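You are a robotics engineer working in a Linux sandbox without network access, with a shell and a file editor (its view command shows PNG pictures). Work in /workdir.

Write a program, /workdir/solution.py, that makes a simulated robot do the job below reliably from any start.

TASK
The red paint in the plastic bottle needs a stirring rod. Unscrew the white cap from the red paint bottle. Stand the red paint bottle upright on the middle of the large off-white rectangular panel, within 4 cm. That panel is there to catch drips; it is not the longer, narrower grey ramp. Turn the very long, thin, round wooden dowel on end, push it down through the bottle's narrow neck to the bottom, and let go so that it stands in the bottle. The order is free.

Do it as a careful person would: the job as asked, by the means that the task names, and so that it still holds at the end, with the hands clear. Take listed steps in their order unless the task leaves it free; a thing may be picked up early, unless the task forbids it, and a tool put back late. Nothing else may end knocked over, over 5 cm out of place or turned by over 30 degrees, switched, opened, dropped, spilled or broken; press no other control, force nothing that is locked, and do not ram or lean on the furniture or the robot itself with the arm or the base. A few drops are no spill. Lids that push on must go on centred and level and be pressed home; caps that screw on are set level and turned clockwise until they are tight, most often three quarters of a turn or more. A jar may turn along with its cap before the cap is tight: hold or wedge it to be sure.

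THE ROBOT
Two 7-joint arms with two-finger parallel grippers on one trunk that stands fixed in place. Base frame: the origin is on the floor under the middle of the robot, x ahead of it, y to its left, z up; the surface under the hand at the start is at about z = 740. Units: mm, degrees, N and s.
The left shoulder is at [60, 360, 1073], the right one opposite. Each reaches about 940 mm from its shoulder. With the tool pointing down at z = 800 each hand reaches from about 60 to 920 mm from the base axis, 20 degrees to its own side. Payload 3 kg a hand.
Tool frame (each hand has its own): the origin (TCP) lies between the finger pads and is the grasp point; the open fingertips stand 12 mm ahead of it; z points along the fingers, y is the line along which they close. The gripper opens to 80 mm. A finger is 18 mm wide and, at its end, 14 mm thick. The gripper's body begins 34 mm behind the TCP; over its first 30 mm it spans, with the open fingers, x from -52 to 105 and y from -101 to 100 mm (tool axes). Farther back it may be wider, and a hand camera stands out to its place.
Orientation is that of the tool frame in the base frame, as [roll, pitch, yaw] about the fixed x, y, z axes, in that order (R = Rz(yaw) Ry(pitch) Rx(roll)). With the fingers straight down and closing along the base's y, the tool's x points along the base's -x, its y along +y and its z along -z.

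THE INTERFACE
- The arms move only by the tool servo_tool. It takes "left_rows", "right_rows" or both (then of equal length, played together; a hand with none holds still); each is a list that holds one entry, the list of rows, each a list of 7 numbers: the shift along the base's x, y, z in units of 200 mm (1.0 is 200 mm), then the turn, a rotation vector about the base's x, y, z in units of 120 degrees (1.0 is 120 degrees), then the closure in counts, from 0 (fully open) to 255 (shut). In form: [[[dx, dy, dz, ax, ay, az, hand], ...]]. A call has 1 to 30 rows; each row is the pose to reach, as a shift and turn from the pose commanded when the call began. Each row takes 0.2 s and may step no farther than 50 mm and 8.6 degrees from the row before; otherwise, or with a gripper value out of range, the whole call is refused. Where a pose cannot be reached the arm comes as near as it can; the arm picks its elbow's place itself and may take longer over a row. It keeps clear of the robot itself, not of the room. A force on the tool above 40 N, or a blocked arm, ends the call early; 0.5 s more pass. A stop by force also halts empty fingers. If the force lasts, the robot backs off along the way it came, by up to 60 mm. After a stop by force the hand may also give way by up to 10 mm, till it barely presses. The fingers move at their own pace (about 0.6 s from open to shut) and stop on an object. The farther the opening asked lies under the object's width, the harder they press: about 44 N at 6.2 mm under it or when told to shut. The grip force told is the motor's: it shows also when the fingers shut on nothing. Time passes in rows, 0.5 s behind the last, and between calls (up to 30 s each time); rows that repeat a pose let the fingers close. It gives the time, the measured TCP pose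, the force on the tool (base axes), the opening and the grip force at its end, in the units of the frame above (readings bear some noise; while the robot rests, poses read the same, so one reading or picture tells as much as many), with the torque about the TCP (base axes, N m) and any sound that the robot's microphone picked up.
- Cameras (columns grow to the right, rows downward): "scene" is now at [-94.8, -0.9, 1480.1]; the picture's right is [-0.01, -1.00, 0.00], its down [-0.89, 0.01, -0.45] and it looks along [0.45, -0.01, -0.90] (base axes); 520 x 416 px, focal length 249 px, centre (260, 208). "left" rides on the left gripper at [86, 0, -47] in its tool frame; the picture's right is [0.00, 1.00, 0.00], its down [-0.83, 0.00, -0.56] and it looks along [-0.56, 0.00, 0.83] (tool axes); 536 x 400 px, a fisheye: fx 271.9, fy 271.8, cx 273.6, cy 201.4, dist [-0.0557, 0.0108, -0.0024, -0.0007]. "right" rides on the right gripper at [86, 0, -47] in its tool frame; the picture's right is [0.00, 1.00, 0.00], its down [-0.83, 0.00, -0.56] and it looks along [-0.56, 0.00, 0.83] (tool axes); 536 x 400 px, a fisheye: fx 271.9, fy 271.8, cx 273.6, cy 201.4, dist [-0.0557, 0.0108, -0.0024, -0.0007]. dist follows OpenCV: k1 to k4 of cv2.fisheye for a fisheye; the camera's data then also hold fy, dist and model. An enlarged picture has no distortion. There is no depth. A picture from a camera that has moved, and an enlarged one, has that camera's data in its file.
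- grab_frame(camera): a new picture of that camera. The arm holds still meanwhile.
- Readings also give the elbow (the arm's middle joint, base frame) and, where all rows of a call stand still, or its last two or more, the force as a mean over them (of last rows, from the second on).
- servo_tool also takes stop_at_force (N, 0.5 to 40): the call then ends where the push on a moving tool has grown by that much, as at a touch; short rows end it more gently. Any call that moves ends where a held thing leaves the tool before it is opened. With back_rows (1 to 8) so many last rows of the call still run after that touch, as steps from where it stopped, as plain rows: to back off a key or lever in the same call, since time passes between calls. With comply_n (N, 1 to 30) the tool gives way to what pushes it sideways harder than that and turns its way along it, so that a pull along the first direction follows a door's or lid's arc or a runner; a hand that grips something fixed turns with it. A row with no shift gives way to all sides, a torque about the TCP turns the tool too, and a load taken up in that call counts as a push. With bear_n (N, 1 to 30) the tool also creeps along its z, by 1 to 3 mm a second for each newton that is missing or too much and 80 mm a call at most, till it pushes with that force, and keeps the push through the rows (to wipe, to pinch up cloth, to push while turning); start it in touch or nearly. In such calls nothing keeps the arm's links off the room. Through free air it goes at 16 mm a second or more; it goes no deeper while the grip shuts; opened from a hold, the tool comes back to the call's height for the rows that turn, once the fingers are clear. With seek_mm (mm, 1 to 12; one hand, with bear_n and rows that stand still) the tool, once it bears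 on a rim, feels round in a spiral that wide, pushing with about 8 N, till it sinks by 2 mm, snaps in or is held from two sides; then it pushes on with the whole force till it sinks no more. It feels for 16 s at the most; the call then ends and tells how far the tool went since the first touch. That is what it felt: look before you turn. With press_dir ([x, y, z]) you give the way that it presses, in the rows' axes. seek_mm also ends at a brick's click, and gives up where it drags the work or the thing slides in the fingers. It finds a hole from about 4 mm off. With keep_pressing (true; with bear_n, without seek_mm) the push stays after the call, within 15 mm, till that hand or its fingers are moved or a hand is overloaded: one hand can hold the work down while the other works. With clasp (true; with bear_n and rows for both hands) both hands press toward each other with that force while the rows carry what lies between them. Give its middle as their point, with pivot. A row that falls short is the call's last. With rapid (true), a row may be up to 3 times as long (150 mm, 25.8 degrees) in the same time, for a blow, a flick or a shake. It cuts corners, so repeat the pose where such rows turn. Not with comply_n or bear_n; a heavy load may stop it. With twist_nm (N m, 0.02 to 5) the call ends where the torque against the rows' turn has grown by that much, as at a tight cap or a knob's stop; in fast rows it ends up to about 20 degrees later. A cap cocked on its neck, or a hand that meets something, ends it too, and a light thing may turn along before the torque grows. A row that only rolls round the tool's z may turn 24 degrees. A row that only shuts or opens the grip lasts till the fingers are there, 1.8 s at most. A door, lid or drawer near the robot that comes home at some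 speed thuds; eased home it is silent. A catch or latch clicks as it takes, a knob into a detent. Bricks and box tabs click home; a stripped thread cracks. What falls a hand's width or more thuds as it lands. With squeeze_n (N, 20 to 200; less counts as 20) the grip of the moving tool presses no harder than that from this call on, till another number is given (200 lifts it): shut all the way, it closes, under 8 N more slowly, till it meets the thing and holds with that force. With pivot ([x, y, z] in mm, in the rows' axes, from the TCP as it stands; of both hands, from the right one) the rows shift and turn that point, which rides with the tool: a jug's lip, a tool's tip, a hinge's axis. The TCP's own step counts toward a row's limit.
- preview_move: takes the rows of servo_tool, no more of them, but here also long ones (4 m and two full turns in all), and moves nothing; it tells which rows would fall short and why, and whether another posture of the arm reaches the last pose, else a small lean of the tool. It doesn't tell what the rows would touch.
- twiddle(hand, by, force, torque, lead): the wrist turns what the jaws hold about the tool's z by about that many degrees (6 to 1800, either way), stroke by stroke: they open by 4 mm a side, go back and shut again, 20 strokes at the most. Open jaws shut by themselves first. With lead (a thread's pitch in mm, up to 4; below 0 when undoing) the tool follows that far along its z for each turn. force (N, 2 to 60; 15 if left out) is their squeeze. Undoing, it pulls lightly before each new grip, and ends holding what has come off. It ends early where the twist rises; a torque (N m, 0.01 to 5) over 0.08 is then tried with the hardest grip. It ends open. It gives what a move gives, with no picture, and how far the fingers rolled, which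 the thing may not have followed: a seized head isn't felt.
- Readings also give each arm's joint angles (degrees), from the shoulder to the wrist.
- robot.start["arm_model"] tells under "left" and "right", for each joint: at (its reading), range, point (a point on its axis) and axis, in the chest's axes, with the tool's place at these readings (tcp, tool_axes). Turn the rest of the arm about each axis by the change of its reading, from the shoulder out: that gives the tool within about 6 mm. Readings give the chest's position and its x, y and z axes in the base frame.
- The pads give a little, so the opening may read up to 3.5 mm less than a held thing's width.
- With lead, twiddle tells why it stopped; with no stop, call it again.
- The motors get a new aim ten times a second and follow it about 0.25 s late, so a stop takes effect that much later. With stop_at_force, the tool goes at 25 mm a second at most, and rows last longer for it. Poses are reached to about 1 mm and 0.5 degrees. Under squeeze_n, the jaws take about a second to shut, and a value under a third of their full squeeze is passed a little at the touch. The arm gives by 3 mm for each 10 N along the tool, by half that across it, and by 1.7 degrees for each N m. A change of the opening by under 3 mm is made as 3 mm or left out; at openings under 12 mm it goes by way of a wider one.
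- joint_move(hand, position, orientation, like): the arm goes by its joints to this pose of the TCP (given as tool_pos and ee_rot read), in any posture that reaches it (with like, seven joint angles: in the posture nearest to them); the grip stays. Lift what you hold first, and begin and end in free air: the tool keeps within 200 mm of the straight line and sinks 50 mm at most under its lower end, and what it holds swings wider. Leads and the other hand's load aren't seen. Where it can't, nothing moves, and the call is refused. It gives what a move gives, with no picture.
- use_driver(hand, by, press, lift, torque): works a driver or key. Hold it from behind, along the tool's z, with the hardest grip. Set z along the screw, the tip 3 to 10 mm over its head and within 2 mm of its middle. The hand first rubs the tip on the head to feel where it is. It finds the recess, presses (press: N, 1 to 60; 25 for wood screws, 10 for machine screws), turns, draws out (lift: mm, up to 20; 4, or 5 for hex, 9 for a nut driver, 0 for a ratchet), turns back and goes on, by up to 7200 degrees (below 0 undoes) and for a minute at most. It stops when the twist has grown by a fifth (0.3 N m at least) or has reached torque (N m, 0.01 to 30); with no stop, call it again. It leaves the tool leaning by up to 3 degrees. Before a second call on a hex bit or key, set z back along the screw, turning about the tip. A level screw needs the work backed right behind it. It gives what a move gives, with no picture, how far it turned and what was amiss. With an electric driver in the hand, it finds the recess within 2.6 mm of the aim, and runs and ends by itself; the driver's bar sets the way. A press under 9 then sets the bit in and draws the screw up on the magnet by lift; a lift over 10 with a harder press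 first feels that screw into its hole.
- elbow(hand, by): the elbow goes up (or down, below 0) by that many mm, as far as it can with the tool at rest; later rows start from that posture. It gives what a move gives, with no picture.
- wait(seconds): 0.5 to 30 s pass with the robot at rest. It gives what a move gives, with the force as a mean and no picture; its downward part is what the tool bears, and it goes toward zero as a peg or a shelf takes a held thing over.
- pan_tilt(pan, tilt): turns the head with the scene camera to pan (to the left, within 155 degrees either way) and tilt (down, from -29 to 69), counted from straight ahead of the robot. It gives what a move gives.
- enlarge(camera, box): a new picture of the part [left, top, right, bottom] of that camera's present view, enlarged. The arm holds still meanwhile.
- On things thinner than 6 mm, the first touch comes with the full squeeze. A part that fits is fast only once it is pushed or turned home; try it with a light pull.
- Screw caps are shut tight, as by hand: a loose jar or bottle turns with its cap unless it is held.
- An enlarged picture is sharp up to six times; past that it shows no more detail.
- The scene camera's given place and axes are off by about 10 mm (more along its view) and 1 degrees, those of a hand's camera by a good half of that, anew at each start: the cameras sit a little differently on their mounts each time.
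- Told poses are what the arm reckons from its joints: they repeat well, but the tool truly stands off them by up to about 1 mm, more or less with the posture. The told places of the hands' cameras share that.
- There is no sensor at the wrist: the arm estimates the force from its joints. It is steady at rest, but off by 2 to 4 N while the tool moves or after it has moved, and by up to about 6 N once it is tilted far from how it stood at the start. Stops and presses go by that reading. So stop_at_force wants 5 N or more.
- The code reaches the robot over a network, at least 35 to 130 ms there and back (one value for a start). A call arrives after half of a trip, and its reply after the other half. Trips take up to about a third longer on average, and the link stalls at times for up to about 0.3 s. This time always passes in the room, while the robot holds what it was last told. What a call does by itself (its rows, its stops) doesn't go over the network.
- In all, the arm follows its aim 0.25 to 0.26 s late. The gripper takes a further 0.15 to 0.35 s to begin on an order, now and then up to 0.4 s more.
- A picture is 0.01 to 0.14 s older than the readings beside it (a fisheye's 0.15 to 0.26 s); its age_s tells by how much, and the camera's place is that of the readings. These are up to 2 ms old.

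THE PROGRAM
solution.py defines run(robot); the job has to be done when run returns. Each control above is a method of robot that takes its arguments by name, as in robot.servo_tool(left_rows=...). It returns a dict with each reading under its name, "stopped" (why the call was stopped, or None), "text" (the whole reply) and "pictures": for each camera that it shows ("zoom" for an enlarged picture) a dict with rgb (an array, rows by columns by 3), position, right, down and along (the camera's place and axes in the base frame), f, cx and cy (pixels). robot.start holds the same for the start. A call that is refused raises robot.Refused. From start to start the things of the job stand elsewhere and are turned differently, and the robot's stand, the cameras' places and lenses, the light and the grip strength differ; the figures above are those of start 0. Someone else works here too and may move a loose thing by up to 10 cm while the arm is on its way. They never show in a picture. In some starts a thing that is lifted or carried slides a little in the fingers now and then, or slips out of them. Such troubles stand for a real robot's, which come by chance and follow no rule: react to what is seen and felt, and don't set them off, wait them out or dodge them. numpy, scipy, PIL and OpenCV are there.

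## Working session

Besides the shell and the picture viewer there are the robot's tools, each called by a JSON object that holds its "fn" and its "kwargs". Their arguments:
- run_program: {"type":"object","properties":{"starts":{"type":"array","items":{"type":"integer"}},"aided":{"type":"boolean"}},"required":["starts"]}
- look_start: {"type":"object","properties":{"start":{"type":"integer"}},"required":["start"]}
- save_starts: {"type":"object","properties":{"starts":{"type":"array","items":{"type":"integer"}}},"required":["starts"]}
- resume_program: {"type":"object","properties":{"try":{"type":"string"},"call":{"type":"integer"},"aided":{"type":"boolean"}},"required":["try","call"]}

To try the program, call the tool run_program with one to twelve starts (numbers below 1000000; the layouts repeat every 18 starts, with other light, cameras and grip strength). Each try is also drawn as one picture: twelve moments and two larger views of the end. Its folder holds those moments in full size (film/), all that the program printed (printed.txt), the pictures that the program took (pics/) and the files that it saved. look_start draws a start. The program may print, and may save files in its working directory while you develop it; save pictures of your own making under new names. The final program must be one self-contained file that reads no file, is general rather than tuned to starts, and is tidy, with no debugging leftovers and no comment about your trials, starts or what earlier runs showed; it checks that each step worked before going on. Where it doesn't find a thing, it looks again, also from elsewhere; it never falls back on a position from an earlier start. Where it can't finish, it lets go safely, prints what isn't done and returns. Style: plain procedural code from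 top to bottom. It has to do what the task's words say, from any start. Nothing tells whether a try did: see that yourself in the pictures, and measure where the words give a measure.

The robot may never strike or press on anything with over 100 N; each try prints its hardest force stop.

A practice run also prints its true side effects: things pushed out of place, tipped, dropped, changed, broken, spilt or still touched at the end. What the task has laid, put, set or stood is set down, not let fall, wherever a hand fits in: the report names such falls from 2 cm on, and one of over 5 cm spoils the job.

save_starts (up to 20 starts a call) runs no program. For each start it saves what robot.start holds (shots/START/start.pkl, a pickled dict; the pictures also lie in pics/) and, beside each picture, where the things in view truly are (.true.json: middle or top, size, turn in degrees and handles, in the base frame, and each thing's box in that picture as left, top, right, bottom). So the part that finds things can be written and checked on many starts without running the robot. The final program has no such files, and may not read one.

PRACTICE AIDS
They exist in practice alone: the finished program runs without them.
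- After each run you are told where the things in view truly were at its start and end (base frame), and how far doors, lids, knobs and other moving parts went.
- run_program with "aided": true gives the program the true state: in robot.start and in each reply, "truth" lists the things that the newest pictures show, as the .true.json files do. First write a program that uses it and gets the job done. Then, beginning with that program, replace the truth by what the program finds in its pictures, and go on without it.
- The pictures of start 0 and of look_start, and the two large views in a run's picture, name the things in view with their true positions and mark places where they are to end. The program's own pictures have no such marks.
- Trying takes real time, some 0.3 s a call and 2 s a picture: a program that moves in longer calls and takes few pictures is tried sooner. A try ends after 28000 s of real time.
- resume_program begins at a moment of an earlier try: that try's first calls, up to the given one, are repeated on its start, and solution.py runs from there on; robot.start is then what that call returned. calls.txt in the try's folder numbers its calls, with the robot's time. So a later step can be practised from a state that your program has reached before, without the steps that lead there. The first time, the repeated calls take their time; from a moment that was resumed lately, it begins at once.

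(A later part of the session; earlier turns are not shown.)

```bash
cd /workdir; ls; ls dev runs; cat dev/p0_head.py; cat dev/p1_vision.py
```

```text
dev
pics
runs
shots
solution.py
start0
dev:
e1.py
e2.py
kin.py
lib0.py
mont.py
p0_head.py
p1_vision.py
st1.py
t1.py

runs:
002_start4
003_start0
004_start0
005_start0
006_start0
007_start0
008_start0
009_start0
010_start0
011_start0
012_start1
012_start13
012_start15
012_start4
"""Open the red paint bottle, stand the dowel in it and put it on the off-white panel.

The right hand brings the closed bottle to a clear spot that both arms reach. There the left hand
holds its body from the side while the right unscrews the cap, sets it down, and pushes the dowel
in. The left hand then carries the bottle to the panel.

Units are mm and degrees, in the base frame. A hand's attitude is a heading and a dip: dip 90 has the
fingers straight down with the camera toward the heading, dip 0 has them level with the camera on top.
"""
import cv2
import numpy as np
from scipy.spatial.transform import Rotation

BENCH = 740.0
PANEL_LENGTH, PANEL_WIDTH, PANEL_THICKNESS = 160.0, 100.0, 8.0
DOWEL_LENGTH, DOWEL_RADIUS = 281.0, 2.5
BODY_RADIUS, SHOULDER, MOUTH, CAP_TOP = 32.0, 88.0, 133.0, 136.0   # heights count from the bottle's base

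# The bottle from the base up, as cones: (height, radius, height, radius, look).
OTHER, RED, WHITE = 0, 1, 2
OPEN_BOTTLE = [(0, 32, 9, 32, RED), (9, 32, 75, 32, OTHER), (75, 32, 84, 32, RED), (84, 32, 103, 13, RED),
               (103, 15, 105.5, 15, OTHER), (105.5, 12, MOUTH, 12, RED)]
CLOSED_BOTTLE = OPEN_BOTTLE[:4] + [(103, 15, CAP_TOP, 15, WHITE)]

# The part of the bench that is searched: x from, x to, y from, y to.
AREA = (200.0, 920.0, -640.0, 860.0)
MAP_STEP = 4.0
UP = np.array([0.0, 0.0, 1.0])


# ---------------------------------------------------------------- pictures

def point(xy, z):
    return np.array([xy[0], xy[1], z], float)


def toward(heading):
    return np.array([np.cos(np.radians(heading)), np.sin(np.radians(heading))])


def distance(a, b):
    """Distance over the bench, heights aside."""
    return float(np.hypot(a[0] - b[0], a[1] - b[1]))


def ramp(value, low, high):
    return np.clip((value - low) / (high - low), 0, 1)


def project(pic, points):
    """Pixel (column, row) of points of the base frame."""
    axes = np.array([pic["right"], pic["down"], pic["along"]])
    x, y, z = np.moveaxis((np.asarray(points, float) - pic["position"]) @ axes.T, -1, 0)
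    if pic.get("model") == "fisheye":
        off_axis = np.hypot(x, y) + 1e-9
        angle = np.arctan2(off_axis, z)
        capped = np.minimum(angle, 1.3)
        scale = angle * np.polyval([*pic["dist"][::-1], 1], capped ** 2) / off_axis
    else:
        scale = 1 / np.maximum(z, 1.0)
    return np.stack([pic["cx"] + pic["f"] * scale * x, pic["cy"] + pic.get("fy", pic["f"]) * scale * y], -1)


def sample(pic, layer, points):
    """Values of a layer of the picture at a 2-D array of points; 0 where they are out of view."""
    return cv2.remap(layer, project(pic, points).astype(np.float32), None, cv2.INTER_LINEAR)


def grid(z, step):
    """The searched area as an array of points at height z; rows go with x, columns with y."""
    x, y = np.meshgrid(np.arange(AREA[0], AREA[1], step), np.arange(AREA[2], AREA[3], step), indexing="ij")
    return np.dstack([x, y, np.full_like(x, z)])


def add_colours(pic):
    """Adds layers from 0 to 1 that tell how much each pixel looks like each material."""
    rgb = cv2.GaussianBlur(pic["rgb"].astype(np.float32), (0, 0), 0.7)
    r, g, b = np.moveaxis(rgb, -1, 0)
    value = rgb.mean(2)
    rows, columns = np.indices(value.shape)
    seen = np.ones(value.shape, bool)
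    if pic.get("model") == "fisheye":
        seen = np.hypot(columns - pic["cx"], rows - pic["cy"]) < 0.94 * pic["f"]
    dull = seen & (r < 1.5 * b + 4) & (b < 1.2 * r + 4) & (value < 75)
    bench = float(np.median(value[dull])) if dull.sum() > 500 else 30.0
    pic["smooth"] = rgb
    pic["seen"] = seen.astype(np.float32)
    pic["red"] = ramp((r - 1.6 * g) / (r + 25), 0.1, 0.35) * ramp((b - g) / (r + 25), -0.01, 0.05)
    pic["white"] = ramp(rgb.min(2) / bench, 2.2, 3.2) * ramp(rgb.min(2) / (rgb.max(2) + 1), 0.6, 0.72)
    pic["wood"] = ramp(g / bench, 1.5, 2.3) * ramp((g - b) / (g + 10), 0.1, 0.18) * ramp(g / (r + 1), 0.66, 0.74)
    pic["bare"] = (seen & (value < 2.3 * bench) & (r < 1.6 * b + 3) & (rgb.max(2) < 1.25 * r + 4)).astype(np.float32)
    return pic


def fill_hull(image, pixels, value):
    hull = cv2.convexHull(np.round(np.clip(pixels, -2000, 2000) * 16).astype(np.int32))
    cv2.fillConvexPoly(image, hull, value, cv2.LINE_8, 4)


def climb(score, start, steps, halvings):
    """Pattern search for the highest score; steps holds the directions to try, at full size."""
    best, top = np.array(start, float), score(np.array(start, float))
    for size in 0.5 ** np.arange(halvings + 1):
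        for _ in range(25):
            before = top
            for step in steps:
                for trial in (best + size * step, best - size * step):
                    value = score(trial)
                    if value > top:
                        best, top = trial, value
                        break
            if top == before:
                break
    return best, top


# ---------------------------------------------------------------- finding the bottle

def draw_bottle(pic, base, shape, lean=(0, 0), margin=0.0):
    """The bottle as the camera would see it: an image of RED, WHITE, and OTHER elsewhere.

    lean is the tilt toward x and y, about the shoulder. With a margin the whole outline is filled."""
    turn = Rotation.from_rotvec([-lean[1], lean[0], 0], degrees=True).as_matrix()
    angles = np.linspace(0, 2 * np.pi, 36, endpoint=False)
    circle = np.c_[np.cos(angles), np.sin(angles), 0 * angles]
    image = np.zeros(pic["red"].shape, np.uint8)
    for low, low_radius, high, high_radius, look in shape:
        rims = np.r_[circle * (low_radius + margin) + (low - SHOULDER) * UP,
                     circle * (high_radius + margin) + (high - SHOULDER) * UP]
        fill_hull(image, project(pic, rims @ turn.T + base + SHOULDER * UP), 1 if margin else look)
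    return image


def fit_bottle(pic, base, shape, height=False, lean=False):
    """Moves the bottle's drawing onto the picture. Returns its base, its lean and a match up to 1."""
    evidence = {RED: 2 * pic["red"] - 1, WHITE: 2 * pic["white"] - 1}

    def score(guess):
        image = draw_bottle(pic, guess[:3], shape, guess[3:])
        return sum(cv2.sumElems(cv2.bitwise_and(layer, layer, mask=cv2.compare(image, look, cv2.CMP_EQ)))[0]
                   for look, layer in evidence.items())

    steps = list(4 * np.eye(5)[:2])
    if height:
        sight = base + SHOULDER * UP - pic["position"]
        steps += [4 * np.eye(5)[2], np.r_[6 * sight / np.linalg.norm(sight), 0, 0]]
    if lean:
        steps += list(4 * np.eye(5)[3:])
    best, top = climb(score, np.r_[base, 0, 0], steps, 4)
    area = np.count_nonzero(draw_bottle(pic, best[:3], shape, best[3:]))
    return best[:3], best[3:], top / max(area, 150)


def find_bottle(pic, shape, base_height=BENCH):
    """The base of the standing bottle anywhere in the picture, or None."""
    step = 3.0
    points = grid(base_height + SHOULDER, step)
    red = (sample(pic, pic["red"], points) > 0.5).astype(np.uint8)
    red = cv2.morphologyEx(red, cv2.MORPH_OPEN, np.ones((3, 3), np.uint8))
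    count, labels, stats, _ = cv2.connectedComponentsWithStats(red)
    best, top = None, 0.5
    for blob in range(1, count):
        if 800 < stats[blob, cv2.CC_STAT_AREA] * step ** 2 < 9000:
            base, _, match = fit_bottle(pic, point(points[labels == blob].mean(0), base_height), shape)
            if match > top:
                best, top = base, match
    return best


# ---------------------------------------------------------------- finding the panel

def find_panel(pic, hidden):
    """The panel's middle and heading, or None. hidden marks pixels where something may cover it."""
    known = pic["seen"] * (hidden == 0)
    points = grid(BENCH + PANEL_THICKNESS, MAP_STEP)
    evidence = sample(pic, (2 * pic["white"] - 1) * known, points)
    known = sample(pic, known, points)
    x, y = np.mgrid[-27:28, -27:28] * MAP_STEP
    best, top = None, 0.3
    for heading in range(0, 180, 4):
        c, s = toward(heading)
        out = np.maximum(abs(c * x + s * y) - PANEL_LENGTH / 2, abs(c * y - s * x) - PANEL_WIDTH / 2)
        inside, around = ramp(-out, 0, MAP_STEP), ramp(out, 0, MAP_STEP) * (out < 14)
        template = (inside / inside.sum() - around / around.sum()).astype(np.float32) / 2
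        score = cv2.filter2D(evidence, -1, template, borderType=cv2.BORDER_CONSTANT)
        cell = np.unravel_index(score.argmax(), score.shape)
        possible = cv2.filter2D(known, -1, abs(template), borderType=cv2.BORDER_CONSTANT)[cell]
        if score[cell] > max(top, 0.8 * possible):
            best, top = (points[cell][:2], heading), score[cell]
    return best


# ---------------------------------------------------------------- finding the dowel

def wooden_lines(pic, shortest):
    """Thin straight pieces of wood lying on the bench, each as its two ends."""
    step = 1.5
    points = grid(BENCH + DOWEL_RADIUS, step)
    rgb = sample(pic, pic["smooth"], points).astype(np.uint8)
    stands_out = cv2.absdiff(rgb, cv2.medianBlur(rgb, 15)).max(2) > 18
    mask = stands_out & (sample(pic, pic["wood"] * pic["seen"], points) > 0.4)
    found = cv2.HoughLinesP(mask.astype(np.uint8), 1, np.pi / 360, int(0.4 * shortest / step),
                            minLineLength=0.5 * shortest / step, maxLineGap=8)
    cloud = points[mask][:, :2]
    lines = []
    for column_a, row_a, column_b, row_b in [] if found is None else found.reshape(-1, 4):
        a, b = points[row_a, column_a, :2], points[row_b, column_b, :2]
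        for _ in range(4):
            middle, along = (a + b) / 2, (b - a) / np.linalg.norm(b - a)
            near = cloud[abs((cloud - middle) @ [-along[1], along[0]]) < 5]
            near = near[np.argsort((near - middle) @ along)]
            reach = (near - middle) @ along
            piece = np.r_[0, np.cumsum(np.diff(reach) > 14)]
            near = near[piece == piece[abs(reach).argmin()]]
            middle = near.mean(0)
            along = np.linalg.svd(near - middle, full_matrices=False)[2][0]
            reach = (near - middle) @ along
            a, b = middle + reach.min() * along, middle + reach.max() * along
            if distance(a, b) < 0.5 * shortest:
                break
        if distance(a, b) >= shortest and 2 < len(near) * step ** 2 / distance(a, b) < 9.5:
            lines.append((a, b))
    return lines


def find_dowel(pic):
    """The two ends of the lying dowel, or None unless all of it shows."""
    lines = [line for line in wooden_lines(pic, DOWEL_LENGTH - 22) if distance(*line) < DOWEL_LENGTH + 22]
    return min(lines, key=lambda line: abs(distance(*line) - DOWEL_LENGTH), default=None)
```

```bash
cd /workdir; cat dev/lib0.py; cat dev/e2.py; cat dev/t1.py; cat dev/kin.py
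```

```text
import numpy as np, cv2, pickle
from scipy.spatial.transform import Rotation as Rot
np.set_printoptions(precision=1,suppress=True,linewidth=160)
ST={}
GRIP={'left':0,'right':0}
def note(r):
    ST.update({k:v for k,v in r.items() if k!='pictures'}); return r
def pose(h):
    return np.array(ST[h+'_tool_pos'],float), Rot.from_euler('xyz',ST[h+'_ee_rot'],degrees=True).as_matrix()
def aim(head,dip):
    a,b=np.radians([head,dip]); z=np.array([np.cos(a)*np.cos(b),np.sin(a)*np.cos(b),-np.sin(b)])
    x=np.array([np.cos(a)*np.sin(b),np.sin(a)*np.sin(b),np.cos(b)])
    return np.c_[x,np.cross(z,x),z]
def counts(gap): return int(round(255*(1-gap/80)))
def brief(h,tag=''):
    print(tag,'t',ST['t'],h[0],ST[h+'_tool_pos'],'F',ST[h+'_ft_force'],'gap',ST[h+'_finger_gap'],'q',' '.join('%d'%v for v in ST[h+'_joint angles']),ST['stopped'] or '')
CMD={}
def move(robot,h,p=None,R=None,gap=None,mm=40,deg=8,quiet=False,**kw):
    p0,R0=CMD.get(h) or pose(h)
    if gap is not None: GRIP[h]=counts(gap)
    p=p0 if p is None else np.array(p,float); R=R0 if R is None else R
    d=p-p0
    w=np.degrees(Rot.from_matrix(R@R0.T).as_rotvec())
    n=int(max(1,np.ceil(max(np.linalg.norm(d)/mm,np.linalg.norm(w)/deg))))
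    k=int(np.ceil(n/30)); m=int(np.ceil(n/k))
    for _ in range(k):
        rows=[[*(d/k*(i+1)/m/200),*(w/k*(i+1)/m/120),GRIP[h]] for i in range(m)]
        r=note(robot.servo_tool(**{h+'_rows':[[[float(v) for v in row] for row in rows]]},**kw))
        if r['stopped']: break
    CMD[h]=pose(h) if r['stopped'] else (p,R)
    if not quiet or (r['stopped'] and 'as much as was asked' not in r['stopped']): brief(h,'err %s'%(pose(h)[0]-p))
    extra=[l for l in r['text'].split('\n') if not l.startswith(('t:','left_','right_','chest','head pan','left joints','right joints'))]
    if extra and not r['stopped']: print('  TEXT',extra)
    return r
def truth(robot,name,r=None):
    r=r or robot.start
    T=r['truth']
    if isinstance(T,dict): T=T.get('things',T)
    return [t for t in T if t['name']==name][0]
LOG=[]
def run(robot):
    try: main(robot)
    finally: pickle.dump(LOG,open('log.pkl','wb'))
def main(robot):
    note(robot.start)
    T={}
    NAMES={'lid':'cap','red paint bottle':'bot','wooden dowel':'dow','spare floor panel':'pan'}
    def upd(r):
        for t in r.get('truth') or []:
            if t['name'] in NAMES: T[NAMES[t['name']]]=t
    upd(robot.start)
    def shot(c,tag,held=None,hand=None,box=None):
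        r=robot.enlarge(camera=c,box=box) if box else robot.grab_frame(camera=c)
        old={k:np.array(v['centre']) for k,v in T.items()}
        upd(r)
        LOG.append(dict(tag=tag,cam=c,pic=r['pictures']['zoom' if box else c],truth=r['truth'],st=dict(ST)))
        s=''
        if held:
            p,R=pose(hand); s='inhand %s tilt %s yaw %s gap %s'%(R.T@(np.array(T[held]['centre'])-p),T[held]['tilt'],T[held]['yaw'],ST[hand+'_finger_gap'])
        for k in old:
            if k!=held and not (held=='bot' and k!='pan') and np.linalg.norm(old[k]-T[k]['centre'])>4: s+=' MOVED %s %s->%s yaw %s'%(k,old[k],T[k]['centre'],T[k]['yaw'])
        if s: print(tag,ST['t'],s)
    def mv(h,*a,**k):
        r=move(robot,h,*a,quiet=True,**k)
        return r
    xy=lambda k:np.array(T[k]['centre'][:2])
    note(robot.pan_tilt(pan=0,tilt=48))
    mv('left',[400,400,1100]); mv('right',[400,-150,1100])
    shot('left','survey');shot('right','survey');shot('scene','survey');shot('scene','surveyzoom',box=[110,130,410,330])
    W=np.array([xy('dow')[0]+10,-20. if xy('pan')[1]<200 else 30.])
    def fetch(h,heads):
        for k in range(3):
            b=xy('bot')
            mv(h,[*b,1000],aim(heads[0],90)); shot(h,'cap_high')
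            if np.linalg.norm(b-xy('bot'))>3: continue
            mv(h,[*b,915],aim(heads[0],90)); shot(h,'cap_a')
            mv(h,[*b,915],aim(heads[1],90),deg=20); shot(h,'cap_b')
            if np.linalg.norm(b-xy('bot'))<3: break
        mv(h,[*b,866],mm=10); shot(h,'cap_down')
        mv(h,gap=0); shot(h,'cap_grip','bot',h)
        if np.linalg.norm(b-W)<3: return
        mv(h,[*b,891],mm=8); shot(h,'cap_lift','bot',h)
        n=int(np.ceil(np.linalg.norm(W-b)/100))
        for i in range(n):
            mv(h,[*(b+(W-b)*(i+1)/n),891],mm=15); shot(h,'cap_carry','bot',h)
        mv(h,[*W,860],mm=2,stop_at_force=6); shot(h,'cap_set','bot',h)
        mv(h,gap=60)
    if np.linalg.norm(xy('bot')-[60,-360])>750:
        fetch('left',(-135,135)); mv('left',[*W,1000]); mv('left',[400,400,1100],aim(180,90))
    else:
        fetch('right',(180,-90)); mv('right',[*W,915])
    for k in range(3):
        b=xy('bot')
        if k or np.linalg.norm(pose('right')[0][:2]-b)>30:
            mv('right',[*b,1000],aim(-90,90)); shot('right','cap_high')
        mv('right',[*b,915],aim(-90,90)); shot('right','cap_b')
        if np.linalg.norm(b-xy('bot'))<3: break
    W=b
    mv('right',[*W,869],aim(-125,90),mm=10); mv('right',gap=0)
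    mv('left',[W[0],W[1]+260,1000],aim(-90,90))
    mv('left',[W[0],W[1]+140,900],aim(-90,0)); shot('left','side_far')
    mv('left',[W[0],W[1]+70,808]); shot('left','side_near')
    mv('left',[W[0],W[1],798],mm=12); mv('left',gap=0); shot('left','side_grip','bot','left')
    z=869
    for k in range(8):
        z+=0.8
        mv('right',[*W,z],aim(-55,90),deg=12)
        z0=pose('right')[0][2]
        mv('right',[*W,z+5],mm=2.5)
        if pose('right')[0][2]-z0>3.4: break
        mv('right',[*W,z]); mv('right',gap=42); mv('right',[*W,z],aim(-125,90),deg=20); mv('right',gap=0)
    print('strokes',k+1)
    mv('right',[*W,z+38],mm=5); shot('right','lid_up','cap','right'); shot('left','neck')
    C=W+[-60,-110]
    mv('right',[*C,905],aim(-90,90),mm=25); shot('right','lid_over','cap','right')
    mv('right',[*C,780],mm=25); shot('right','lid_low','cap','right')
    mv('right',[*C,752],mm=2,stop_at_force=5)
    mv('right',gap=50); mv('right',[*C,900]); shot('right','lid_left')
    mv('right',[430,-200,1000],aim(-120,90)); shot('right','dowel_high')
    for k in range(3):
        d=xy('dow'); hd=T['dow']['yaw']-90
        if np.cos(np.radians(hd+120))<0: hd+=180
        u=np.array([np.cos(np.radians(hd)),np.sin(np.radians(hd))])
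        G=d+60*u
        mv('right',[*G,860],aim(hd,90),gap=30); shot('right','dowel_above')
        if np.linalg.norm(d-xy('dow'))>3: continue
        mv('right',[*G,765],mm=25); shot('right','dowel_low')
        if np.linalg.norm(d-xy('dow'))<3: break
        mv('right',[*G,860])
    mv('right',[*G,745],mm=2,stop_at_force=5)
    mv('right',gap=0); shot('right','dowel_grip','dow','right')
    mv('right',[*G,800],mm=15); shot('right','dowel_lift','dow','right')
    mv('right',[W[0],W[1]-230,960],aim(-180,90)); shot('right','dowel_turn','dow','right')
    mv('right',[W[0],W[1]-160,980],aim(90,80)); shot('right','dowel_turn','dow','right')
    mv('right',[W[0],W[1]-120,1090],aim(90,0)); shot('right','dowel_up','dow','right'); shot('left','dowel_up'); shot('scene','dowel_up',box=[200,130,340,270])
    mv('right',[W[0],W[1]-50,1090],aim(90,0)); shot('left','dowel_near'); shot('scene','dowel_near','dow','right',box=[200,130,340,270])
    if ST['right_finger_gap']<1.5: print('DOWEL LOST',T['dow']); return
    o=xy('dow')-pose('right')[0][:2]
    mv('right',[*(W-o),1086],mm=20); shot('left','dowel_over'); shot('scene','dowel_over','dow','right',box=[200,130,340,270])
    mv('right',[*(W-o),1050],mm=3,stop_at_force=5)
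    mv('right',[*(W-o),965],mm=8,stop_at_force=6)
    mv('right',[*(W-o),925],mm=2,stop_at_force=5); shot('right','dowel_in','dow','right')
    mv('right',gap=30); mv('right',pose('right')[0]+[0,-120,15],mm=20); shot('right','dowel_free')
    P=xy('pan')
    mv('left',[*W,828],mm=6); shot('left','carry','bot','left')
    n=int(np.ceil(np.linalg.norm(W-P)/80))
    for i in range(n):
        mv('left',[*(W+(P-W)*(i+1)/n),828],mm=15); shot('left','carry','bot','left')
    mv('left',[*P,803],mm=2,stop_at_force=6); shot('left','set','bot','left')
    mv('left',gap=80)
    mv('left',[P[0],P[1]+70,815],mm=15); mv('left',[P[0],P[1]+100,900],mm=25); shot('left','end'); shot('scene','end')
    print('END',T['bot'],T['pan']['centre'],T['dow']['centre'])
exec(open('p0_head.py').read()+open('p1_vision.py').read())
import pickle,json,time,sys
np.set_printoptions(precision=1,suppress=True,linewidth=170)
for s in range(18):
    d=pickle.load(open(f'../shots/{s}/start.pkl','rb'))
    T={t['name']:t for t in json.load(open(f'../shots/{s}/pics/000_scene.true.json'))['things']}
    line=f'{s:2d}'
    for c,p in d['pictures'].items():
        t0=time.time(); add_colours(p)
        b=find_bottle(p,CLOSED_BOTTLE); 
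        hid=draw_bottle(p,b,CLOSED_BOTTLE,margin=4) if b is not None else np.zeros(p['red'].shape)
        P=find_panel(p,hid); D=find_dowel(p)
        f=lambda a,n:'  - ' if a is None else '%4.0f'%distance(a,T[n]['centre'])
        line+=f" |{c[0]} B{f(b,'lid')} P{f(P and P[0],'spare floor panel')} D{f(D and (D[0]+D[1])/2,'wooden dowel')} {distance(*D) if D else 0:3.0f} {time.time()-t0:.1f}s"
    print(line)
import numpy as np, pickle
from scipy.spatial.transform import Rotation as Rot
from scipy.optimize import least_squares
S=pickle.load(open('/workdir/shots/0/start.pkl','rb'))
AM=S['arm_model']; CH=np.array([0,0,1073.])
def fk(h,q):
    m=AM[h]; R=np.eye(3); t=np.zeros(3); pts=[]
    for i in range(7):
        p=np.array(m['point'][i]); a=np.array(m['axis'][i]); a=a/np.linalg.norm(a)
        pts.append(R@p+t+CH)
        Ri=Rot.from_rotvec(a*np.radians(q[i]-m['at'][i])).as_matrix()
        t=R@(p-Ri@p)+t; R=R@Ri
    return R@np.array(m['tcp'])+t+CH, R@np.array(m['tool_axes']).T, np.array(pts)
def side(head,tilt=0):
    a,b=np.radians([head,tilt]); z=np.array([np.cos(a)*np.cos(b),np.sin(a)*np.cos(b),-np.sin(b)])
    x=np.array([np.cos(a)*np.sin(b),np.sin(a)*np.sin(b),np.cos(b)])
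    return np.c_[x,np.cross(z,x),z]
def ik(h,p,R,q0,w=0.02):
    rg=np.array(AM[h]['range']); mid=rg.mean(1); half=(rg[:,1]-rg[:,0])/2
    def f(q):
        P,Q,_=fk(h,q)
        return np.r_[P-p,200*Rot.from_matrix(Q@R.T).as_rotvec(),w*100*((q-mid)/half)**3]
    r=least_squares(f,np.clip(q0,rg[:,0]+1,rg[:,1]-1),bounds=(rg[:,0],rg[:,1]))
    return r.x,np.linalg.norm(r.fun[:6])
if __name__=='__main__':
    np.set_printoptions(precision=0,suppress=True,linewidth=150)
    for p in [(480,30,800),(435,119,810),(410,380,810),(508,571,810),(530,474,810)]:
        for head in (-120,-90,-60,-45):
            best=None
            for q0 in ([0,20,0,100,90,90,50],[0,20,0,100,-90,90,50],[-30,30,30,100,-60,90,50]):
                q,e=ik('left',np.array(p),side(head,5),np.array(q0,float))
                if best is None or e<best[1]-.05: best=(q,e)
            q,e=best; P=fk('left',q)[2]
            print(p,head,q,round(e,1),'elbow',P[3],'wrist',P[4])
    for p in [(480,30,935),(480,30,1080)]:
        for head in (120,90,60,45):
            q,e=ik('right',np.array(p),side(head,0),np.array([0,20,0,100,-90,90,50.]))
            P=fk('right',q)[2]
            print(p,head,q,round(e,1),'elbow',P[3],'wrist',P[4])
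```

```bash
cd /workdir; ls runs/012_start1 runs/012_start1/pics | head -80; cat runs/012_start13/printed.txt | head -60; python3 - <<'E'
import pickle
L=pickle.load(open('runs/012_start1/log.pkl','rb'))
print([(i,l['tag'],l['cam']) for i,l in enumerate(L)])
print(L[0]['truth'])
print({k:(v if k!='rgb' else v.shape) for k,v in L[0]['pic'].items()})
print(L[0]['st'].keys())
E
```

```text
runs/012_start1:
calls.txt
film
film.png
log.pkl
pics
printed.txt
solution.py

runs/012_start1/pics:
000_left.json
000_left.png
000_right.json
000_right.png
000_scene.json
000_scene.png
005_left.json
005_left.png
006_right.json
006_right.png
007_scene.json
007_scene.png
008_zoom.json
008_zoom.png
010_right.json
010_right.png
012_right.json
012_right.png
015_right.json
015_right.png
017_right.json
017_right.png
019_right.json
019_right.png
021_right.json
021_right.png
024_right.json
024_right.png
026_right.json
026_right.png
031_right.json
031_right.png
037_left.json
037_left.png
039_left.json
039_left.png
043_left.json
043_left.png
070_right.json
070_right.png
071_left.json
071_left.png
073_right.json
073_right.png
075_right.json
075_right.png
080_right.json
080_right.png
083_right.json
083_right.png
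085_right.json
085_right.png
087_right.json
087_right.png
091_right.json
091_right.png
093_right.json
093_right.png
095_right.json
095_right.png
098_right.json
098_right.png
100_right.json
100_right.png
101_left.json
101_left.png
102_zoom.json
102_zoom.png
104_left.json
104_left.png
cap_grip 13.8 inhand [-0.4  0.3 58.8] tilt 0 yaw -118.0 gap 28.9
cap_lift 15.3 inhand [-0.3 -0.2 59.1] tilt 0 yaw -118.0 gap 28.9
err [-0.6  8.3  0. ] t 17.1 l [510.9, 263.3, 891.0] F [1.2, -0.1, 1.1] gap 0.0 q -17 4 29 144 -4 31 -29 stopped in row 6 (left hand): the held thing left the tool; the commanded pose is now the measured one
cap_carry 17.1 inhand [19.4 29.4 85.1] tilt 0 yaw -120.0 gap 0.0
cap_carry 18.9 inhand [79.2 88.7 85.5] tilt 0 yaw -120.0 gap 0.0
cap_carry 20.9 inhand [131.3 142.2  85.2] tilt 0 yaw -120.0 gap 0.0
cap_carry 22.7 inhand [183.9 195.1  84.6] tilt 0 yaw -120.0 gap 0.0
cap_set 26.6 inhand [183.8 195.2  54. ] tilt 0 yaw -120.0 gap 0.0
  TEXT ['right hand out of reach, approached as far as the arm can: row 12 (row 12: the arm would meet the other arm; short by 26.0 mm and 5.0 degrees)']
side_grip 50.9 inhand [ 9.4 -0.2 16.4] tilt 7 yaw -125.0 gap 61.2
strokes 1
lid_up 55.7 inhand [-14.6 -18.2  49. ] tilt 14 yaw -126.0 gap 0.0 MOVED bot [520. 287. 809.]->[519.0, 281.0, 810.0] yaw -126.0
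lid_over 57.9 inhand [-136.9  -56.7   46.4] tilt 14 yaw -126.0 gap 0.0
lid_low 59.6 inhand [-135.3  -57.6  -79.6] tilt 14 yaw -126.0 gap 0.0
dowel_low 71.7  MOVED dow [ 500. -172.  742.]->[533.0, -122.0, 742.0] yaw -30.0
dowel_grip 79.7 inhand [-85.4   0.    9.1] tilt 90 yaw -35.0 gap 3.8
dowel_lift 81.2 inhand [-85.6  -0.2   9.8] tilt 90 yaw -35.0 gap 3.8
dowel_turn 83.8 inhand [-85.4  -0.1   9.5] tilt 90 yaw -90.0 gap 3.8
dowel_turn 86.9 inhand [-84.6  -0.7  12.3] tilt 79 yaw -180.0 gap 3.8
dowel_up 89.8 inhand [-86.    0.4  11.7] tilt 1 yaw -180.0 gap 3.8
dowel_near 91.1  MOVED dow [ 518.  190. 1004.]->[518.0, 261.0, 1004.0] yaw -180.0
dowel_near 91.1 inhand [-85.8  -0.7  12.2] tilt 1 yaw -180.0 gap 3.8
dowel_over 92.3  MOVED dow [ 518.  260. 1004.]->[518.0, 288.0, 1000.0] yaw -178.0
dowel_over 92.3 inhand [-85.4  -1.1   2.6] tilt 6 yaw -178.0 gap 3.8
dowel_in 101.9 inhand [-79.4   0.1 -20.5] tilt 22 yaw -180.0 gap 3.8
dowel_free 105.4  MOVED dow [519. 266. 871.]->[586.0, 181.0, 742.0] yaw -21.0
carry 107.1 inhand [10.8 -0.2 17.3] tilt 12 yaw -125.0 gap 60.4
carry 108.8 inhand [10.4  0.4 16.8] tilt 12 yaw -125.0 gap 60.4
carry 110.5 inhand [10.  -0.7 16.8] tilt 12 yaw -125.0 gap 60.4
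carry 112.2 inhand [10.2 -0.  16.5] tilt 12 yaw -125.0 gap 60.4
set 115.8 inhand [10.7 -0.5 16.8] tilt 12 yaw -125.0 gap 60.0
end 120.0  MOVED bot [480. 475. 818.]->[477.0, 446.0, 814.0] yaw -121.0 MOVED cap [480. 486. 873.]->[477.0, 446.0, 870.0] yaw -121.0
END {'name': 'red paint bottle', 'centre': [477.0, 446.0, 814.0], 'size': [64.0, 64.0, 133.0], 'yaw': -121.0, 'tilt': 0, 'foot_top_z': [748.0, 881.0]} [479.0, 492.0, 744.0] [586.0, 181.0, 742.0]
[(0, 'survey', 'left'), (1, 'survey', 'right'), (2, 'survey', 'scene'), (3, 'surveyzoom', 'scene'), (4, 'cap_high', 'right'), (5, 'cap_a', 'right'), (6, 'cap_b', 'right'), (7, 'cap_down', 'right'), (8, 'cap_grip', 'right'), (9, 'cap_lift', 'right'), (10, 'cap_carry', 'right'), (11, 'cap_set', 'right'), (12, 'cap_b', 'right'), (13, 'side_far', 'left'), (14, 'side_near', 'left'), (15, 'side_grip', 'left'), (16, 'lid_up', 'right'), (17, 'neck', 'left'), (18, 'lid_over', 'right'), (19, 'lid_low', 'right'), (20, 'lid_left', 'right'), (21, 'dowel_high', 'right'), (22, 'dowel_above', 'right'), (23, 'dowel_low', 'right'), (24, 'dowel_grip', 'right'), (25, 'dowel_lift', 'right'), (26, 'dowel_turn', 'right'), (27, 'dowel_turn', 'right'), (28, 'dowel_up', 'right'), (29, 'dowel_up', 'left'), (30, 'dowel_up', 'scene'), (31, 'dowel_near', 'left'), (32, 'dowel_near', 'scene'), (33, 'dowel_over', 'left'), (34, 'dowel_over', 'scene'), (35, 'dowel_in', 'right'), (36, 'dowel_free', 'right'), (37, 'carry', 'left'), (38, 'carry', 'left'), (39, 'carry', 'left'), (40, 'carry', 'left'), (41, 'carry', 'left'), (42, 'carry', 'left'), (43, 'carry', 'left'), (44, 'set', 'left'), (45, 'end', 'left'), (46, 'end', 'scene')]
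[{'name': 'red paint bottle', 'centre': [334.0, -14.0, 806.0], 'size': [64.0, 64.0, 133.0], 'yaw': 152.0, 'tilt': 0, 'foot_top_z': [740.0, 873.0]}, {'name': 'spare floor panel', 'centre': [465.0, 433.0, 744.0], 'size': [160.0, 100.0, 8.0], 'yaw': -65.0, 'tilt': 0, 'foot_top_z': [740.0, 748.0]}, {'name': 'wooden dowel', 'centre': [400.0, -222.0, 742.0], 'size': [5.0, 5.0, 281.0], 'yaw': -30.0, 'tilt': 90, 'foot_top_z': [740.0, 745.0]}, {'name': 'lid', 'centre': [334.0, -14.0, 862.0], 'size': [30.0, 30.0, 28.0], 'yaw': 152.0, 'tilt': 0, 'foot_top_z': [848.0, 876.0]}, {'name': 'spare wheel', 'centre': [620.0, -245.0, 751.0], 'size': [86.0, 86.0, 22.0], 'yaw': -90.0, 'tilt': 0, 'foot_top_z': [740.0, 762.0]}, {'name': 'model skip', 'centre': [630.0, 5.0, 763.0], 'size': [108.0, 86.0, 46.0], 'yaw': 0.0, 'tilt': 0, 'foot_top_z': [740.0, 786.0]}, {'name': 'near cab door', 'centre': [325.0, -545.0, 899.0], 'handles': [[319.0, -575.0, 900.0]], 'moves': 'turns', 'axis': [0.0, 0.0, -1.0], 'pivot': [324.0, -499.0, 840.0], 'now': 0.0, 'shut_open': [0.0, 80.0]}]
{'position': array([ 313.9,  400.7, 1146.3]), 'right': array([-2.8e-03,  1.0e+00,  1.0e-04]), 'down': array([0.8269, 0.0022, 0.5624]), 'along': array([ 0.5624,  0.0017, -0.8269]), 'f': 271.9, 'cx': 273.6, 'cy': 201.4, 'fy': 271.8, 'dist': array([-0.0557,  0.0108, -0.0024, -0.0007]), 'model': 'fisheye', 'age_s': 0.192, 'rgb': (400, 536, 3)}
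dict_keys(['stopped', 'text', 't', 'left_tool_pos', 'left_ee_rot', 'left_ft_force', 'left_wrist_torque', 'left_finger_gap', 'left_grasp_force', 'left_joint angles', 'left_elbow', 'right_tool_pos', 'right_ee_rot', 'right_ft_force', 'right_wrist_torque', 'right_finger_gap', 'right_grasp_force', 'right_joint angles', 'right_elbow', 'chest position', 'chest axes', 'head pan, tilt', 'truth', 'arm_model', "left joints allow a turn about the tool's z of", "right joints allow a turn about the tool's z of"])
```

View /workdir/runs/012_start1/film.png

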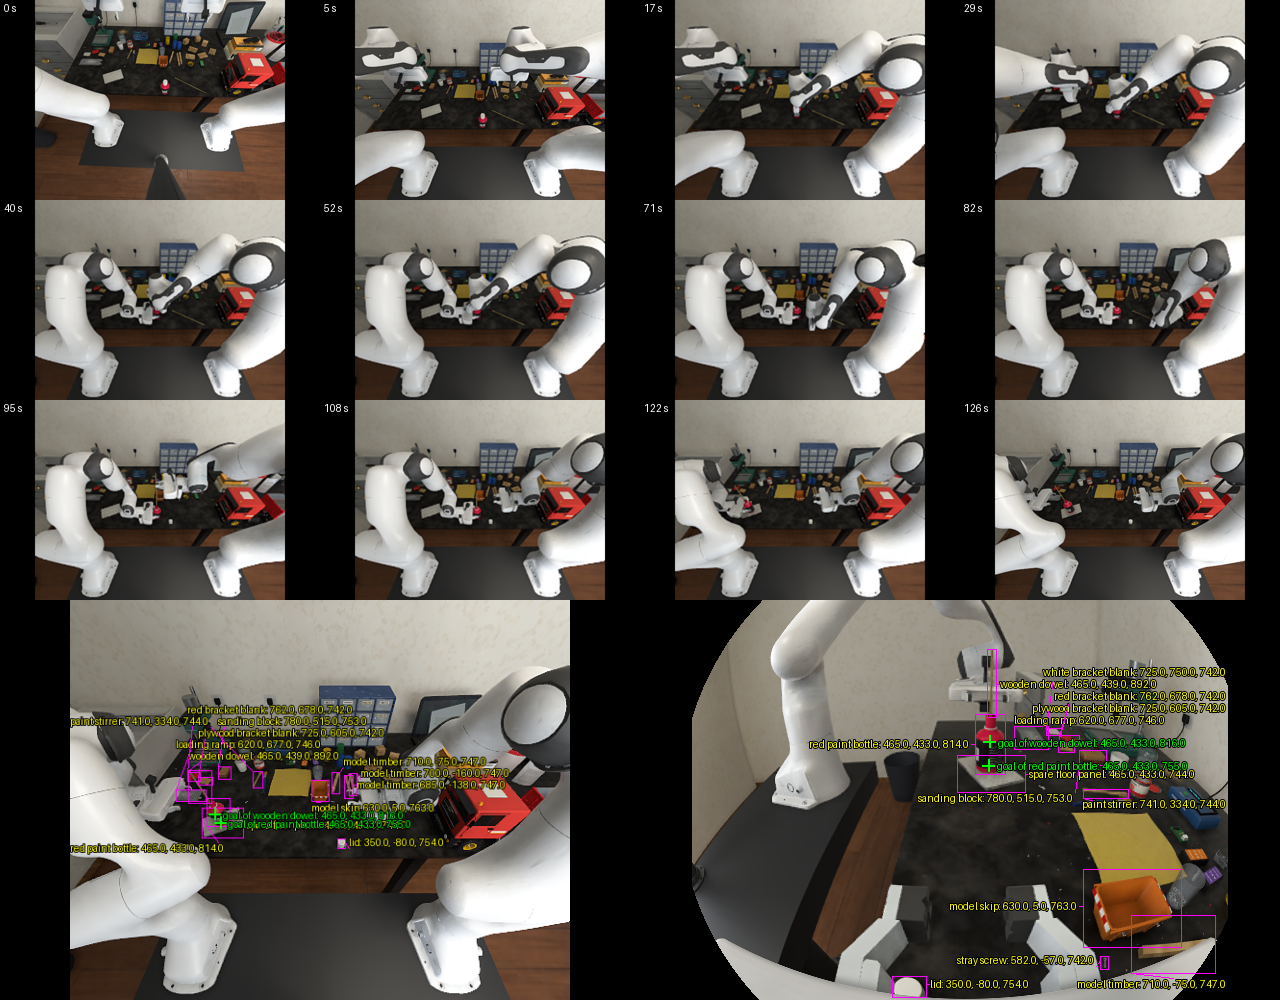

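```bash
cd /workdir; cat > dev/show.py <<'E'
import pickle,sys,numpy as np,cv2
# show.py out cols run:idx ...
out,cols=sys.argv[1],int(sys.argv[2]); ims=[]
C={}
for a in sys.argv[3:]:
    r,i=a.split(':'); 
    if r not in C: C[r]=pickle.load(open(f'/workdir/runs/{r}/log.pkl','rb'))
    for j in i.split(','):
        l=C[r][int(j)]; im=np.zeros((416,536,3),np.uint8); p=l['pic']['rgb']; im[:p.shape[0],:p.shape[1]]=p
        cv2.putText(im,f"{r[4:]} {j} {l['tag']} {l['cam']}",(4,14),0,0.5,(0,255,0),1); ims.append(im)
while len(ims)%cols: ims.append(0*ims[0])
cv2.imwrite(out,np.vstack([np.hstack(ims[i:i+cols]) for i in range(0,len(ims),cols)])[...,::-1])
E
python3 dev/show.py /tmp/a.png 3 012_start1:4,5,6,8,13,15,16,17,19; python3 dev/show.py /tmp/b.png 3 012_start1:21,22,23,25,28,31,33,34,35
```

```text
(no output)
```

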